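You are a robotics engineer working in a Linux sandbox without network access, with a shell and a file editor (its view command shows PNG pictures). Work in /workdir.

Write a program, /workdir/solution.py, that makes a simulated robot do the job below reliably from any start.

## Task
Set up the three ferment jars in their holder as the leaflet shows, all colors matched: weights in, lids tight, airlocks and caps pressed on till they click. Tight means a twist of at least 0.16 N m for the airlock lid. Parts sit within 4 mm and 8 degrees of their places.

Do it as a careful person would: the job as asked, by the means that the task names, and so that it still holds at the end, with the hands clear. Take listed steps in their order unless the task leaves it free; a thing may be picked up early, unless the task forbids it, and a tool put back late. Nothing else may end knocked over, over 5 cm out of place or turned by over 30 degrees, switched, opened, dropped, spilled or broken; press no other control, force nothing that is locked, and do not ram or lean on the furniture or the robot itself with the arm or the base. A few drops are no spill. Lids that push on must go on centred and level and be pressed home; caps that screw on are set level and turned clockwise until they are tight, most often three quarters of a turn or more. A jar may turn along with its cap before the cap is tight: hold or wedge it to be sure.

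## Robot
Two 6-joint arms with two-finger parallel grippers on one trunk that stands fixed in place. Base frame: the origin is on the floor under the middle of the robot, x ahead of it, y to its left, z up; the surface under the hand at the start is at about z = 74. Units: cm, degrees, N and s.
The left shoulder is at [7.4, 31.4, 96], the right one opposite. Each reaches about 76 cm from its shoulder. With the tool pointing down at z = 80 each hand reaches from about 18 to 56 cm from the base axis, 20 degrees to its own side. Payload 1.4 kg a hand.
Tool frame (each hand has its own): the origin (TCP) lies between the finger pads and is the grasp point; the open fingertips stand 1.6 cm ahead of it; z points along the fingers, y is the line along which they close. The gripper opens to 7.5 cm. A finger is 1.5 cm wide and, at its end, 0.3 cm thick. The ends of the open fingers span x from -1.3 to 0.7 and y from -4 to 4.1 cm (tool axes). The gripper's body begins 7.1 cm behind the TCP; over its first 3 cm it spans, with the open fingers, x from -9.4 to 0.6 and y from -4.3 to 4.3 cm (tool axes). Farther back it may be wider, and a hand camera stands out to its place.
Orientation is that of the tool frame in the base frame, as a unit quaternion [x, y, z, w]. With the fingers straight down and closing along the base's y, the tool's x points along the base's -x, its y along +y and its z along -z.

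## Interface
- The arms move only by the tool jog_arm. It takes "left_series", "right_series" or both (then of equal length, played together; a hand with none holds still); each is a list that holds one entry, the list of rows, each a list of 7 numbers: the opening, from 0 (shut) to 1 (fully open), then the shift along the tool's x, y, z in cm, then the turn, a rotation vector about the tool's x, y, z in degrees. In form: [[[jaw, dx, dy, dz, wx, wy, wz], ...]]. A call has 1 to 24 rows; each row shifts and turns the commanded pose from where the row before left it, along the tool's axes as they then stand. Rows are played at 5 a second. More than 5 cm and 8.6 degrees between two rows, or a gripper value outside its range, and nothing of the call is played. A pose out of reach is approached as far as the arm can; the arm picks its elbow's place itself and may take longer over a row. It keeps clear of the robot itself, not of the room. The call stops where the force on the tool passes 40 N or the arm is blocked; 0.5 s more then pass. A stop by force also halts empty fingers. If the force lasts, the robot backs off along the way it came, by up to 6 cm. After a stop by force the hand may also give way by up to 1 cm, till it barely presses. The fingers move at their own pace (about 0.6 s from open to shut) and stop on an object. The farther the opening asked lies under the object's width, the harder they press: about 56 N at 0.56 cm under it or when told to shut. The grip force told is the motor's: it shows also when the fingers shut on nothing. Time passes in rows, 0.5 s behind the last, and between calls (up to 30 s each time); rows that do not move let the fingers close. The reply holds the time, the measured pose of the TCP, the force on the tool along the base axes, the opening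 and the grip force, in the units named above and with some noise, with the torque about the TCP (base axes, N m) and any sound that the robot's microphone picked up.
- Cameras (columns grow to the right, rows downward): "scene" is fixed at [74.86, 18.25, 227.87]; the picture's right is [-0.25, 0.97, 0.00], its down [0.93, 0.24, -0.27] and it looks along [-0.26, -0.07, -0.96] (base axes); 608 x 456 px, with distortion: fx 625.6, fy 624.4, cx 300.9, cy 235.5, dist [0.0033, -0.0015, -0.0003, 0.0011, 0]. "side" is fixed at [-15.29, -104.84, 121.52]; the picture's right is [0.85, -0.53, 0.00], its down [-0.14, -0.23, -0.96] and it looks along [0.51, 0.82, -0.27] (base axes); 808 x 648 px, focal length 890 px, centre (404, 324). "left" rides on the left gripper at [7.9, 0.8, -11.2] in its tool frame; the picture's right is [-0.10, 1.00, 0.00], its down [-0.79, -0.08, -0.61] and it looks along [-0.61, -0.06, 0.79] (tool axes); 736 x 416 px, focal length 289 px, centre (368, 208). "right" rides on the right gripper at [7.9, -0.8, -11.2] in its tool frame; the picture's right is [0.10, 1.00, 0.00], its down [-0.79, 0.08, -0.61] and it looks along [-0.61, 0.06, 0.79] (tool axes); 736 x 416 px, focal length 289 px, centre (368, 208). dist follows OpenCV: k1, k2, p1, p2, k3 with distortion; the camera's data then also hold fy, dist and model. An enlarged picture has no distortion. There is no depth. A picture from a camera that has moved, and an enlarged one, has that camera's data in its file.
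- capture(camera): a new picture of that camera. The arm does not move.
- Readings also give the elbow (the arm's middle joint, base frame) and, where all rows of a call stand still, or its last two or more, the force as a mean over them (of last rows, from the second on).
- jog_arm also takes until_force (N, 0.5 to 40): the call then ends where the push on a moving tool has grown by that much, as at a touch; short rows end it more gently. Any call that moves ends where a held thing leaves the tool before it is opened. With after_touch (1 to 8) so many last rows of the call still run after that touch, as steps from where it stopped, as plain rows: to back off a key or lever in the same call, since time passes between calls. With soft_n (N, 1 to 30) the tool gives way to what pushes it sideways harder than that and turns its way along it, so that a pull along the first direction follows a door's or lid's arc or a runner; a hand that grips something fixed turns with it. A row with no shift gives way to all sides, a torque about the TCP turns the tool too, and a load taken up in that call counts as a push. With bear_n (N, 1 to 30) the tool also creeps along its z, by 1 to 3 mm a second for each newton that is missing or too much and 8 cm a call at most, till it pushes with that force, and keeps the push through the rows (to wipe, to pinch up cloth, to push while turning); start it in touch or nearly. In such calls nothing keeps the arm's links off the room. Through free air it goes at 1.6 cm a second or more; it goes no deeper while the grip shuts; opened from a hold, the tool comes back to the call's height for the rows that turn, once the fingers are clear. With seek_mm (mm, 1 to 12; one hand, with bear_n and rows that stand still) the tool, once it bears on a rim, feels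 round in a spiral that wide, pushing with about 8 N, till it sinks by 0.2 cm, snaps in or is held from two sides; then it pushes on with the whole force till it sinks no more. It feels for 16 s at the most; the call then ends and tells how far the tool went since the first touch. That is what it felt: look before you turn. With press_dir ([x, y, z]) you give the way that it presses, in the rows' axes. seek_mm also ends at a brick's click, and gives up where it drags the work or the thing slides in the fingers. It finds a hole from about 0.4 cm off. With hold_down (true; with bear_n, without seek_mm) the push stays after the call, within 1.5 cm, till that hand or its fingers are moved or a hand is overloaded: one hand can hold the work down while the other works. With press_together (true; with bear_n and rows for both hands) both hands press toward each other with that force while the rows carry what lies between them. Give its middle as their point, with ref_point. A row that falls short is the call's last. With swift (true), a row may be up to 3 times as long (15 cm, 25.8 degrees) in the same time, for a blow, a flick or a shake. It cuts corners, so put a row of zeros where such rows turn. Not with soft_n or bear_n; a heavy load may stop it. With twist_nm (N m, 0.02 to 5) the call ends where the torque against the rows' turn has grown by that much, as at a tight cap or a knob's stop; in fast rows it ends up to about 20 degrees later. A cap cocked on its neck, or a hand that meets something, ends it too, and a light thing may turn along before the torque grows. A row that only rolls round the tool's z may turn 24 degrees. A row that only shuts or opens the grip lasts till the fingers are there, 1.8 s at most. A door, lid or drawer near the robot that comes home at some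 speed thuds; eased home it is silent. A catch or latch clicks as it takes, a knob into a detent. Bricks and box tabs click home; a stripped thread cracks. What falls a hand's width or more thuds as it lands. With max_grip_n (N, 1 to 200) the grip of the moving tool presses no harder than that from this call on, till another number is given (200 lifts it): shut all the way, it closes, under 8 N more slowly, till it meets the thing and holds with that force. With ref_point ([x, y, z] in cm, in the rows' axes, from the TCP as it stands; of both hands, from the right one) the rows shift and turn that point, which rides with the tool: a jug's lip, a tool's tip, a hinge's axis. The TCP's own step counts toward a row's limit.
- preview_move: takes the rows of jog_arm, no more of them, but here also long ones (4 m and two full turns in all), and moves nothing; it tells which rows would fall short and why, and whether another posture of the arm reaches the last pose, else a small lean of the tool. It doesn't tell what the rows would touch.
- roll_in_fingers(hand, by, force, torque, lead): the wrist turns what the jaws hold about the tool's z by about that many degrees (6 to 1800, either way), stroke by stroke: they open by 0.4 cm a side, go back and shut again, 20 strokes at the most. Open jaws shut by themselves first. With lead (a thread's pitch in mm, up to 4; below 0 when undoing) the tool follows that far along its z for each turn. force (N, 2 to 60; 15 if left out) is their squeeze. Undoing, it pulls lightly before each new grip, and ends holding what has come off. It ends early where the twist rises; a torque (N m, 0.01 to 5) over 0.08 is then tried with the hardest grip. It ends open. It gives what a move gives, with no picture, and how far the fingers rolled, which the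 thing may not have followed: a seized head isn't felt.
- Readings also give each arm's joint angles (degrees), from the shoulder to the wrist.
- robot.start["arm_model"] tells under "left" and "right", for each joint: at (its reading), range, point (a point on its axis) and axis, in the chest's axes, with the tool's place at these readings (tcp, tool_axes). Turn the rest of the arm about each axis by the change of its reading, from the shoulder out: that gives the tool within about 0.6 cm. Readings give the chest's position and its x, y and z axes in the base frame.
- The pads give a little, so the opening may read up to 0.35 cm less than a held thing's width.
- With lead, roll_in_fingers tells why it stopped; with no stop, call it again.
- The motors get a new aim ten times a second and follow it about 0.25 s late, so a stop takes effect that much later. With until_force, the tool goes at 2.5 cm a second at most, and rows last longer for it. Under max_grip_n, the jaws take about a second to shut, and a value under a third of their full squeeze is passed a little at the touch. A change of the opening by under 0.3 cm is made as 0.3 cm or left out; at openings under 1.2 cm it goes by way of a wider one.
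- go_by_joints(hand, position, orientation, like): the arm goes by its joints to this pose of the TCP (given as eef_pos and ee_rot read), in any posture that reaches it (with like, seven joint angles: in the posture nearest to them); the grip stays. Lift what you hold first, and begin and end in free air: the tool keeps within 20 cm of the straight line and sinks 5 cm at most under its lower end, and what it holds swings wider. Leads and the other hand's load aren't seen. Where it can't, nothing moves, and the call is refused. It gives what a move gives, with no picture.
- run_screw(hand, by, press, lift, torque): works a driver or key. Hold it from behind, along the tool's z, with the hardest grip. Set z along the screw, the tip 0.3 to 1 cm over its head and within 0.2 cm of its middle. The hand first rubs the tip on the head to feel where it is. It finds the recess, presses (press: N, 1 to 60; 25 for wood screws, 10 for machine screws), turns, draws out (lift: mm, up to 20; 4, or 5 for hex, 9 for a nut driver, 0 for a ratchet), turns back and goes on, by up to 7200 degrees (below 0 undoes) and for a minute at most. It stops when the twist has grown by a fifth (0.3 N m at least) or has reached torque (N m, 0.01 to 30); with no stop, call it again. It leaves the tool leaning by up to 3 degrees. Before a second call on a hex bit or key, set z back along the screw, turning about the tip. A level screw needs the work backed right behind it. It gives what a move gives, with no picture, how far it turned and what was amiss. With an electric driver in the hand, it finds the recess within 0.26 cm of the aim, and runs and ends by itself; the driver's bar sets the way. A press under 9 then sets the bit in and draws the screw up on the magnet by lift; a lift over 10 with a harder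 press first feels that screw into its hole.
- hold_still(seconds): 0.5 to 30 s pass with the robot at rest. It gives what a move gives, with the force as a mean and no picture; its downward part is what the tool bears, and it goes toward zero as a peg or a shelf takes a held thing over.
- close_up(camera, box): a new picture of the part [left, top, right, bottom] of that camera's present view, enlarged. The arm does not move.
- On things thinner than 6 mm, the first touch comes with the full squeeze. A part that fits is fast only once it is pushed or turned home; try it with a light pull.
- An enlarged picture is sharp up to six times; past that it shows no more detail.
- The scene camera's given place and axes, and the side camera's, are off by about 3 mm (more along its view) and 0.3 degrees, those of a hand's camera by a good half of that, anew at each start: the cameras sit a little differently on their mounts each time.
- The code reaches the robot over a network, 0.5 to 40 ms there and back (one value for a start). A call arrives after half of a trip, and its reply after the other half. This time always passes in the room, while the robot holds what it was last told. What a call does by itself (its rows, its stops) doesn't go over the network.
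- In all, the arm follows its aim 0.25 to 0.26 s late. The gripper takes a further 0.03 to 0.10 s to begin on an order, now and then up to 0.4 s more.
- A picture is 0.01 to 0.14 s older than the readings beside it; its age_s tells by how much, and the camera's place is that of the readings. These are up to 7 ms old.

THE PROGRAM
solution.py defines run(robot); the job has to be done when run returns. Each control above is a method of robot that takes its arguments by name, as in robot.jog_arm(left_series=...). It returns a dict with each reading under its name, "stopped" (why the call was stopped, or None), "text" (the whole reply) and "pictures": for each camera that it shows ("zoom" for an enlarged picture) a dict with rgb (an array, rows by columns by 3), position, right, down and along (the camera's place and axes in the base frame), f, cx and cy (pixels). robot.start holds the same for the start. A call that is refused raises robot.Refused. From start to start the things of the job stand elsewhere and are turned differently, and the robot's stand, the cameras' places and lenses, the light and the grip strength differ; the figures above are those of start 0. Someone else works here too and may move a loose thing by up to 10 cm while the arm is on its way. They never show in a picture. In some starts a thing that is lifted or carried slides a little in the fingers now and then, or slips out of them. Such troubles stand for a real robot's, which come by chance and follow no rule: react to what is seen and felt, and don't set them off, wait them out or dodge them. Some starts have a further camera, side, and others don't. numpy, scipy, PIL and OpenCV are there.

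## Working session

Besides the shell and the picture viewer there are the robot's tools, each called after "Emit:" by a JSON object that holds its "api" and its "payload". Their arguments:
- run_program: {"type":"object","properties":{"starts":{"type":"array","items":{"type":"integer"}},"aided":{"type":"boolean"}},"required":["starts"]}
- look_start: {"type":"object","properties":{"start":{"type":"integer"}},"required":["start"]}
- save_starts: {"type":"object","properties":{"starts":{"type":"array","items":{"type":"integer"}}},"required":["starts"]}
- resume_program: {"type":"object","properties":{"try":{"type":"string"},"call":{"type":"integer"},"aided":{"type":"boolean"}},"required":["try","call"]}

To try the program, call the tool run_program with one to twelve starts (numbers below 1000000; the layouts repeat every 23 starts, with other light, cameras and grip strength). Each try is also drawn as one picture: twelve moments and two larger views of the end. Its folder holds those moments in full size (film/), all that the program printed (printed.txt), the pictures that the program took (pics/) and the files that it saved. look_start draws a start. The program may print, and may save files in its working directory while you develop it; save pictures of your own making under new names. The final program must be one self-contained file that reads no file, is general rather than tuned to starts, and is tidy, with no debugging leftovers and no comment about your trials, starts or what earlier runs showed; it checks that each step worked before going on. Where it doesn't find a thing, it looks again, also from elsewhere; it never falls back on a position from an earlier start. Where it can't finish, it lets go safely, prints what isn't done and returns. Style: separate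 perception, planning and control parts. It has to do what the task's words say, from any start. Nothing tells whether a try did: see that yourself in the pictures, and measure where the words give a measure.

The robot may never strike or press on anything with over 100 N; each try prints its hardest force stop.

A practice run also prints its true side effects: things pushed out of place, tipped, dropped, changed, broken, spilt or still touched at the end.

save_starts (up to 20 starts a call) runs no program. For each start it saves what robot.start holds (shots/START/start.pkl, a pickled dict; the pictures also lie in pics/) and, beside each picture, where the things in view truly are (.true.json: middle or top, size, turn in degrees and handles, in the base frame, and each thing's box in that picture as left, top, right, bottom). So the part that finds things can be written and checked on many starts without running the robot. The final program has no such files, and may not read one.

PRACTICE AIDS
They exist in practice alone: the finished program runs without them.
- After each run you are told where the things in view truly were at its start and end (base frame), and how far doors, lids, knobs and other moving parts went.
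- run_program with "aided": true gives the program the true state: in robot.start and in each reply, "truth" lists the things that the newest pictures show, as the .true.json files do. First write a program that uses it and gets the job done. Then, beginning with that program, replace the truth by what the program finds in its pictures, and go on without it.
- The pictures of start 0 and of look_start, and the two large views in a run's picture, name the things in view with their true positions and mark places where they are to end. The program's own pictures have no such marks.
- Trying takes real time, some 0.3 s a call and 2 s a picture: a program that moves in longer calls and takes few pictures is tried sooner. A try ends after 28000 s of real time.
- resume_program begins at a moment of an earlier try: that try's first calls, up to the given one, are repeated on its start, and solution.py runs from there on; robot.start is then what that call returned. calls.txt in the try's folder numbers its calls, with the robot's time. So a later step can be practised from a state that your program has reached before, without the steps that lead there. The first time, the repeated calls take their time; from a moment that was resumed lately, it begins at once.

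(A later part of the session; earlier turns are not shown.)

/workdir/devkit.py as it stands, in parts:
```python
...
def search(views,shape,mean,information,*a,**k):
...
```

```bash
cd /workdir && cat src/d_detect.py | sed -n 1,209p
```

```text
# ======================================================================================
# Perception: finding things by their colours
# ======================================================================================

TABLE_COLOUR = np.array([0.93, 1.0, 0.89])
TABLE_AREA = ((16.0, -62.0), (84.0, 76.0))


def table_grid(low, high, z, step):
    x, y = (np.arange(a, b + step / 2, step) for a, b in zip(low, high))
    return np.dstack([*np.meshgrid(x, y), np.full((len(y), len(x)), z)])


def colour_balance(views):
    """The gains of red, green and blue that give the table its true colour in one camera's pictures."""
    grid = table_grid((20, -35), (60, 55), TABLE, 1.5).reshape(-1, 3)
    colours = np.vstack([sample(v.rgb, v.project(grid)[None])[0][v.shows(grid)] for v in views]) + 1.0
    ratios = colours / colours[:, 1:2] / TABLE_COLOUR
    table = (np.abs(ratios - 1).max(1) < 0.17) & (colours[:, 1] > 50)
    return 1 / np.median(ratios[table], axis=0) if table.sum() > 30 else np.ones(3)


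def ramp(x, low, high):
    return np.clip((x - low) / (high - low), 0, 1)


def paint_maps(rgb):
    """For each paint, how much each pixel looks like it, from 0 to 1."""
    hue, saturation, value = cv2.split(cv2.cvtColor(rgb, cv2.COLOR_RGB2HSV))
    pale = saturation - 0.28 * ramp(value, 130, 45)

    def tint(hues, saturations, saturation=saturation):
        around = (hue - hues[0]) % 360 + hues[0]
        fits = np.minimum(ramp(around, *hues[:2]), ramp(around, hues[3], hues[2]))
        return np.minimum(fits, ramp(saturation, *saturations))

    table = tint((55, 70, 150, 175), (0.0, 0.04)) * ramp(pale, 0.3, 0.2)
    vivid = ramp(saturation + 0.001 * (value - 180) - 0.012 * (hue - 30), 0.62, 0.72)
    glaring = ramp(value, 215, 240) * ramp(hue, 35, 32)
    orange = tint((4, 12, 36, 40), (0.36, 0.44)) * np.maximum(vivid, glaring)
    bluish = ramp((0.8 * rgb[..., 0] + rgb[..., 2]) / (rgb[..., 1] + 0.1), 1.62, 1.665)
    maps = {
        'green': tint((74, 86, 130, 145), (0.2, 0.3), pale), 'green jar': tint((44, 52, 130, 145), (0.18, 0.28), pale),
        'purple': tint((280, 300, 350, 362), (0.13, 0.22)), 'purple jar': tint((280, 300, 368, 378), (0.2, 0.35)),
        'orange': orange, 'orange jar': np.maximum(orange, tint((4, 12, 24, 28), (0.45, 0.58))),
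        'blue': np.maximum(tint((135, 165, 220, 250), (0.03, 0.07)) * bluish, 0.45 * ramp(pale, 0.06, 0.0)),
        'clear': ramp(saturation, 0.45, 0.33) * (1 - 0.6 * table * ramp(saturation, 0.05, 0.1)),
        'wood': tint((8, 16, 46, 54), (0.28, 0.4)),
        'table': tint((55, 70, 190, 205), (0.0, 0.04)) * ramp(pale, 0.34, 0.24),
        'white': ramp(saturation, 0.33, 0.25) * ramp(value, 70, 110) * (1 - table),
    }
    for paint in maps:
        lit = ramp(value, 40, 80) if paint.startswith('orange') else ramp(value, 14, 32)
        maps[paint] = 0.35 + (maps[paint] - 0.35) * lit
    return {**maps, 'black': ramp(value, 110, 70) * ramp(saturation * value, 45, 25)}


def silhouette(points, to_pixels, image, value):
    corners = cv2.convexHull(np.round(np.clip(to_pixels(points), -2000, 4000) * 16).astype(np.int32))
    cv2.fillConvexPoly(image, corners, value, shift=4)


class Sight:
    """The paints that one shot shows, and which of its pixels are not yet accounted for."""

    def __init__(self, shot, gains):
        self.shot = shot
        rgb = cv2.GaussianBlur(shot.view().rgb.astype(np.float32), (0, 0), 0.8)
        self.paints = paint_maps(rgb * gains.astype(np.float32))
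        self.account_for(())

    def account_for(self, things):
        self.view = view = self.shot.view()
        regions = [apply(T, hull.points) for shape, T in view.blockers for hull in shape.hulls]
        regions += [apply(thing.T, points) for thing in things for points in thing.shape.covers]
        mask = np.ones(view.size[::-1], np.float32)
        for points in regions:
            if view.depth(points).min() > 1:
                silhouette(points, view.project, mask, 0)
        self.open = cv2.erode(mask, np.ones((5, 5)))

    def seen_from_above(self, grid, paints):
        """For each paint, on a level grid: +1 where it is seen, -1 where it is not, 0 where hidden."""
        pixels = self.view.project(grid)
        inside = ((pixels > 0) & (pixels < np.array(self.view.size) - 1)).all(-1) & (self.view.depth(grid) > 3)
        weight = (inside * sample(self.open, pixels) * ramp(unit(self.view.eye - grid)[..., 2], 0.3, 0.65)).astype(np.float32)
        return {paint: (2 * sample(self.paints[paint], pixels) - 1) * weight for paint in paints}, weight


def merged_from_above(sights, grid, paints):
    seen = [sight.seen_from_above(grid, paints) for sight in sights]
    total = np.maximum(sum(weight for _, weight in seen), 0.5)
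    return {paint: sum(maps[paint] for maps, _ in seen) / total for paint in paints}


def correlate(image, kernel):
    return cv2.filter2D(image, -1, kernel.astype(np.float32), borderType=cv2.BORDER_CONSTANT)


def find_flat(sights, pattern, z, yaws, taken=(), step=0.7):
    """The best pose for a flat pattern of (low corner, high corner, paint, weight), and its score up to 1."""
    grid = table_grid(*TABLE_AREA, z, step)
    paints = {patch[2] for patch in pattern}
    maps = merged_from_above(sights, grid, paints)
    half = int(max(np.linalg.norm(box(*patch[:2]), axis=1).max() for patch in pattern) / step) + 1
    best = (-np.inf, None)
    for yaw in yaws:
        R = rot(UP * yaw)
        kernels = np.zeros((len(pattern), 2 * half + 1, 2 * half + 1), np.float32)
        for kernel, (low, high, _, weight) in zip(kernels, pattern):
            silhouette(box(low, high), lambda p: p @ R[:2, :2].T / step + half, kernel, 1)
            kernel *= weight / kernel.sum() / sum(abs(patch[3]) for patch in pattern)
        score = sum(correlate(maps[paint], sum(k for k, patch in zip(kernels, pattern) if patch[2] == paint))
                    for paint in paints)
        for T in taken:
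            score[np.linalg.norm(grid - T[:3, 3], axis=-1) < 15] = -1
        at = np.unravel_index(score.argmax(), score.shape)
        best = max(best, (score[at], pose((*grid[at][:2], TABLE), R)), key=lambda pair: pair[0])
    return best[1], best[0]


def board_pattern(x, y):
    """A wooden board with bare table round it."""
    inner = [((-x, -y), (x, 1.5 - y)), ((-x, y - 1.5), (x, y)), ((-x, -y), (1.5 - x, y)), ((x - 1.5, -y), (x, y))]
    outer = [((-x, -y - 2), (x, -y - 0.5)), ((-x, y + 0.5), (x, y + 2)), ((-x - 2, -y), (-x - 0.5, y)), ((x + 0.5, -y), (x + 2, y))]
    return ([((-x, -y), (x, y), 'wood', 2)] + [(*patch, 'wood', 1) for patch in inner]
            + [(*patch, 'table', 1) for patch in outer])


HOLDER_PATTERN = board_pattern(14.5, 5.5) + [
    ((k * POCKET_PITCH - 3, LABEL_OFFSET - 0.9), (k * POCKET_PITCH + 3, LABEL_OFFSET + 0.9), colour, 3)
    for k, colour in zip((-1, 0), ('green', 'purple'))]
LEAFLET_PATTERN = [((0.5, -20), (2.5, 20), 'white', 3), ((-2.5, -20), (-0.5, 20), 'table', 3),
                   ((0.5, -20), (2.5, -17), 'white', 0.5), ((0.5, 17), (2.5, 20), 'white', 0.5),
                   ((0.5, -26), (2, -23), 'white', -0.5), ((0.5, 23), (2, 26), 'white', -0.5)]


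def own_paint(thing):
    return 'blue' if thing.kind == 'weight' else thing.colour + ' jar' * (thing.kind == 'jar')


def colour_share(sight, thing, others):
    """How much of the thing's colour shows where it is thought to be; None if that place can't be seen."""
    view = sight.shot.view(others)
    facing = thing.shape.coat[~thing.shape.hides(apply(inv(thing.T), view.eye), thing.shape.coat, -0.05)]
    points = apply(thing.T, facing)
    seen = view.shows(points, 6, 0.6)
    if seen.sum() < max(12, 0.6 * len(points)) or view.scale(thing.T[:3, 3]) < 6:
        return None
    size = int(0.7 * view.scale(thing.T[:3, 3])) | 1
    paint = cv2.dilate(cv2.blur(sight.paints[own_paint(thing)], (3, 3)), np.ones((size, size)))
    return sample(paint, view.project(points[seen])[None]).mean()


def colour_spots(sights, paint, z, count, holder):
    """The places at that height with the most of a paint that is not yet accounted for."""
    grid = table_grid(*TABLE_AREA, z, 0.5)
    seen = [sight.seen_from_above(grid, [paint]) for sight in sights]
    amount = sum(np.maximum(maps[paint], 0) for maps, _ in seen) / (sum(weight for _, weight in seen) + 1)
    if paint.startswith('orange') and holder.local is not None:
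        amount[(np.abs(apply(inv(holder.T), grid)[..., :2]) < np.array(HOLDER_SIZE[:2]) / 2 + 1).all(-1)] *= 0.3
    amount = cv2.GaussianBlur(amount, (0, 0), 2.4) - 0.8 * cv2.GaussianBlur(amount, (0, 0), 8)
    spots = []
    while len(spots) < count and amount.max() > 0.02:
        spots.append(grid[np.unravel_index(amount.argmax(), amount.shape)])
        amount[np.linalg.norm(grid - spots[-1], axis=-1) < 3.2] = 0
    return spots


def match_paints(sights, thing, poses, spot, reach, step=0.3):
    """Slides the thing from each pose, by up to reach, to where its paints match. Gives (score, pose) for each."""
    own, near = own_paint(thing), int(reach / step)
    half = int((4 + 1.1 * thing.shape.middle[2]) / step)
    grid = table_grid(spot[:2] - (half + near) * step, spot[:2] + (half + near) * step, spot[2], step)
    names = [own if paint == 'own' else paint for _, paint in thing.shape.paints]
    regions = [[apply(T, points) for points, _ in thing.shape.paints] for T in poses]
    total, area = np.zeros((2, len(poses), (2 * near + 1) ** 2))
    for sight in sights:
        maps, weight = sight.seen_from_above(grid, set(names))
        eye = sight.view.eye
        if weight[half:-half, half:-half].max() < 0.1:
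            continue

        def to_cells(points):
            flat = eye + (points - eye) * (spot[2] - eye[2]) / np.minimum(points[:, 2:] - eye[2], -1)
            return (flat - spot)[:, :2] / step + half

        def summed(image, masks):
            used = masks.any(0)
            windows = np.lib.stride_tricks.sliding_window_view(image, used.shape)[:, :, used]
            return masks[:, used].astype(np.float32) @ windows.reshape(total.shape[1], -1).T * step ** 2 * unit(eye - spot)[2]

        drawn = np.zeros((len(poses), 2 * half + 1, 2 * half + 1), np.uint8)
        for image, posed in zip(drawn, regions):
            for points, name in sorted(zip(posed, names), key=lambda pair: -np.linalg.norm(pair[0].mean(0) - eye)):
                silhouette(points, to_cells, image, names.index(name) + 1)
        shares = {name: (drawn == names.index(name) + 1) * (0.4 if name == 'clear' else 1) for name in names}
        around = np.array([cv2.dilate(image, np.ones((5, 5))) > 0 for image in drawn]) & (drawn == 0)
        score = sum(summed(maps[name], share) for name, share in shares.items()) - 0.7 * summed(np.maximum(maps[own], 0), around)
        seen = summed(weight, sum(shares.values()))
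        if sight.shot.hand is None:
            seen = seen * ramp(score / (seen + 0.1), -0.6, -0.2)
            score = np.maximum(score, -0.2 * seen)
        total, area = total + score, area + seen
    scores = total / (area + 0.3 * np.pi * thing.shape.radius ** 2)
    return [(score.max(), shifted(T, (np.r_[divmod(score.argmax(), 2 * near + 1)[::-1], near] - near) * step))
            for T, score in zip(poses, scores)]
```

```bash
cd /workdir && cat runs/01[0-2]*/dev.txt | grep "look" | python3 -c "
import sys,re,collections,numpy as np
d=collections.defaultdict(list)
for l in sys.stdin:
    m=re.search(r'look \d+ (\S+) (.*?) score (\S+) len (\S+) surp (\S+)',l)
    d[m[1],m[2]].append([float(m[k]) for k in (3,4,5)])
for k,v in sorted(d.items()):
    v=np.array(v); print(k,len(v),'score',np.percentile(v[:,0],[0,10,50,90]).round(2),'len',np.percentile(v[:,1],[0,50]).round(),'surp',np.percentile(v[:,2],[50,90,100]).round(1))
"; cat showlook2.py; cat build.sh
```

```text
('inspect', 'airlock') 5 score [0.46 0.48 0.53 0.66] len [18. 20.] surp [0.9 1.  1. ]
('inspect', 'cap') 1 score [0.64 0.64 0.64 0.64] len [27. 27.] surp [1.3 1.3 1.3]
('inspect', 'jar') 19 score [0.2  0.26 0.37 0.54] len [40. 68.] surp [1.4 3.9 7.6]
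('inspect', 'lid') 9 score [0.18 0.31 0.41 0.49] len [29. 43.] surp [ 0.9  6.2 12.5]
('inspect', 'weight') 6 score [0.28 0.29 0.34 0.41] len [36. 37.] surp [1.6 5.8 6.4]
('line_up', 'airlock') 3 score [0.49 0.51 0.59 0.77] len [4. 5.] surp [3.5 4.3 4.5]
('line_up', 'holder') 26 score [0.39 0.46 0.56 0.73] len [27. 84.] surp [0.5 1.8 7.3]
('line_up', 'jar') 16 score [0.09 0.26 0.37 0.48] len [11. 22.] surp [1.2 5.8 6.5]
('line_up', 'lid') 8 score [0.16 0.17 0.42 0.48] len [10. 26.] surp [ 7.2 11.3 15.2]
('measure_held', 'airlock') 8 score [0.48 0.48 0.53 0.59] len [11. 18.] surp [0.3 1.5 3. ]
('measure_held', 'cap') 3 score [0.68 0.69 0.71 0.71] len [15. 15.] surp [0.2 2.6 3.2]
('measure_held', 'jar') 26 score [0.3  0.36 0.44 0.63] len [55. 66.] surp [ 1.9  7.4 13.5]
('measure_held', 'lid') 12 score [0.25 0.26 0.43 0.52] len [22. 28.] surp [0.5 2.6 5.7]
('measure_held', 'weight') 7 score [0.28 0.29 0.35 0.37] len [26. 29.] surp [0.  2.  2.2]
('run', 'airlock') 9 score [0.38 0.4  0.43 0.54] len [20. 26.] surp [1.9 3.8 6.6]
('run', 'cap') 8 score [0.54 0.63 0.69 0.73] len [16. 22.] surp [4.4 6.2 6.3]
('run', 'jar') 7 score [0.38 0.38 0.4  0.47] len [67. 78.] surp [ 4.5  9.1 13. ]
('run', 'lid') 9 score [0.45 0.45 0.48 0.56] len [19. 41.] surp [3.  3.9 4.7]
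('run', 'weight') 4 score [0.42 0.42 0.44 0.46] len [30. 32.] surp [1.1 1.3 1.4]
('watch', 'holder') 75 score [0.17 0.4  0.6  0.76] len [ 33. 106.] surp [ 2.3  6.  19.5]
('watch', 'jar tray') 21 score [0.66 0.69 0.76 0.79] len [38. 60.] surp [1.4 3.1 4.1]
('watch', 'parts tray') 39 score [0.56 0.61 0.68 0.74] len [34. 50.] surp [1.9 5.3 9.9]
from showlook import *
ims=[]
for a in sys.argv[1:]:
    run,ns=a.split(':'); L=looks(run); ims.append(overlay(L,[int(x) for x in ns.rstrip('r').split('+')],ns.endswith('r')))
mosaic(ims,2,'/workdir/tmp/a.png')
cd /workdir; cat src/*.py > lib.py
```

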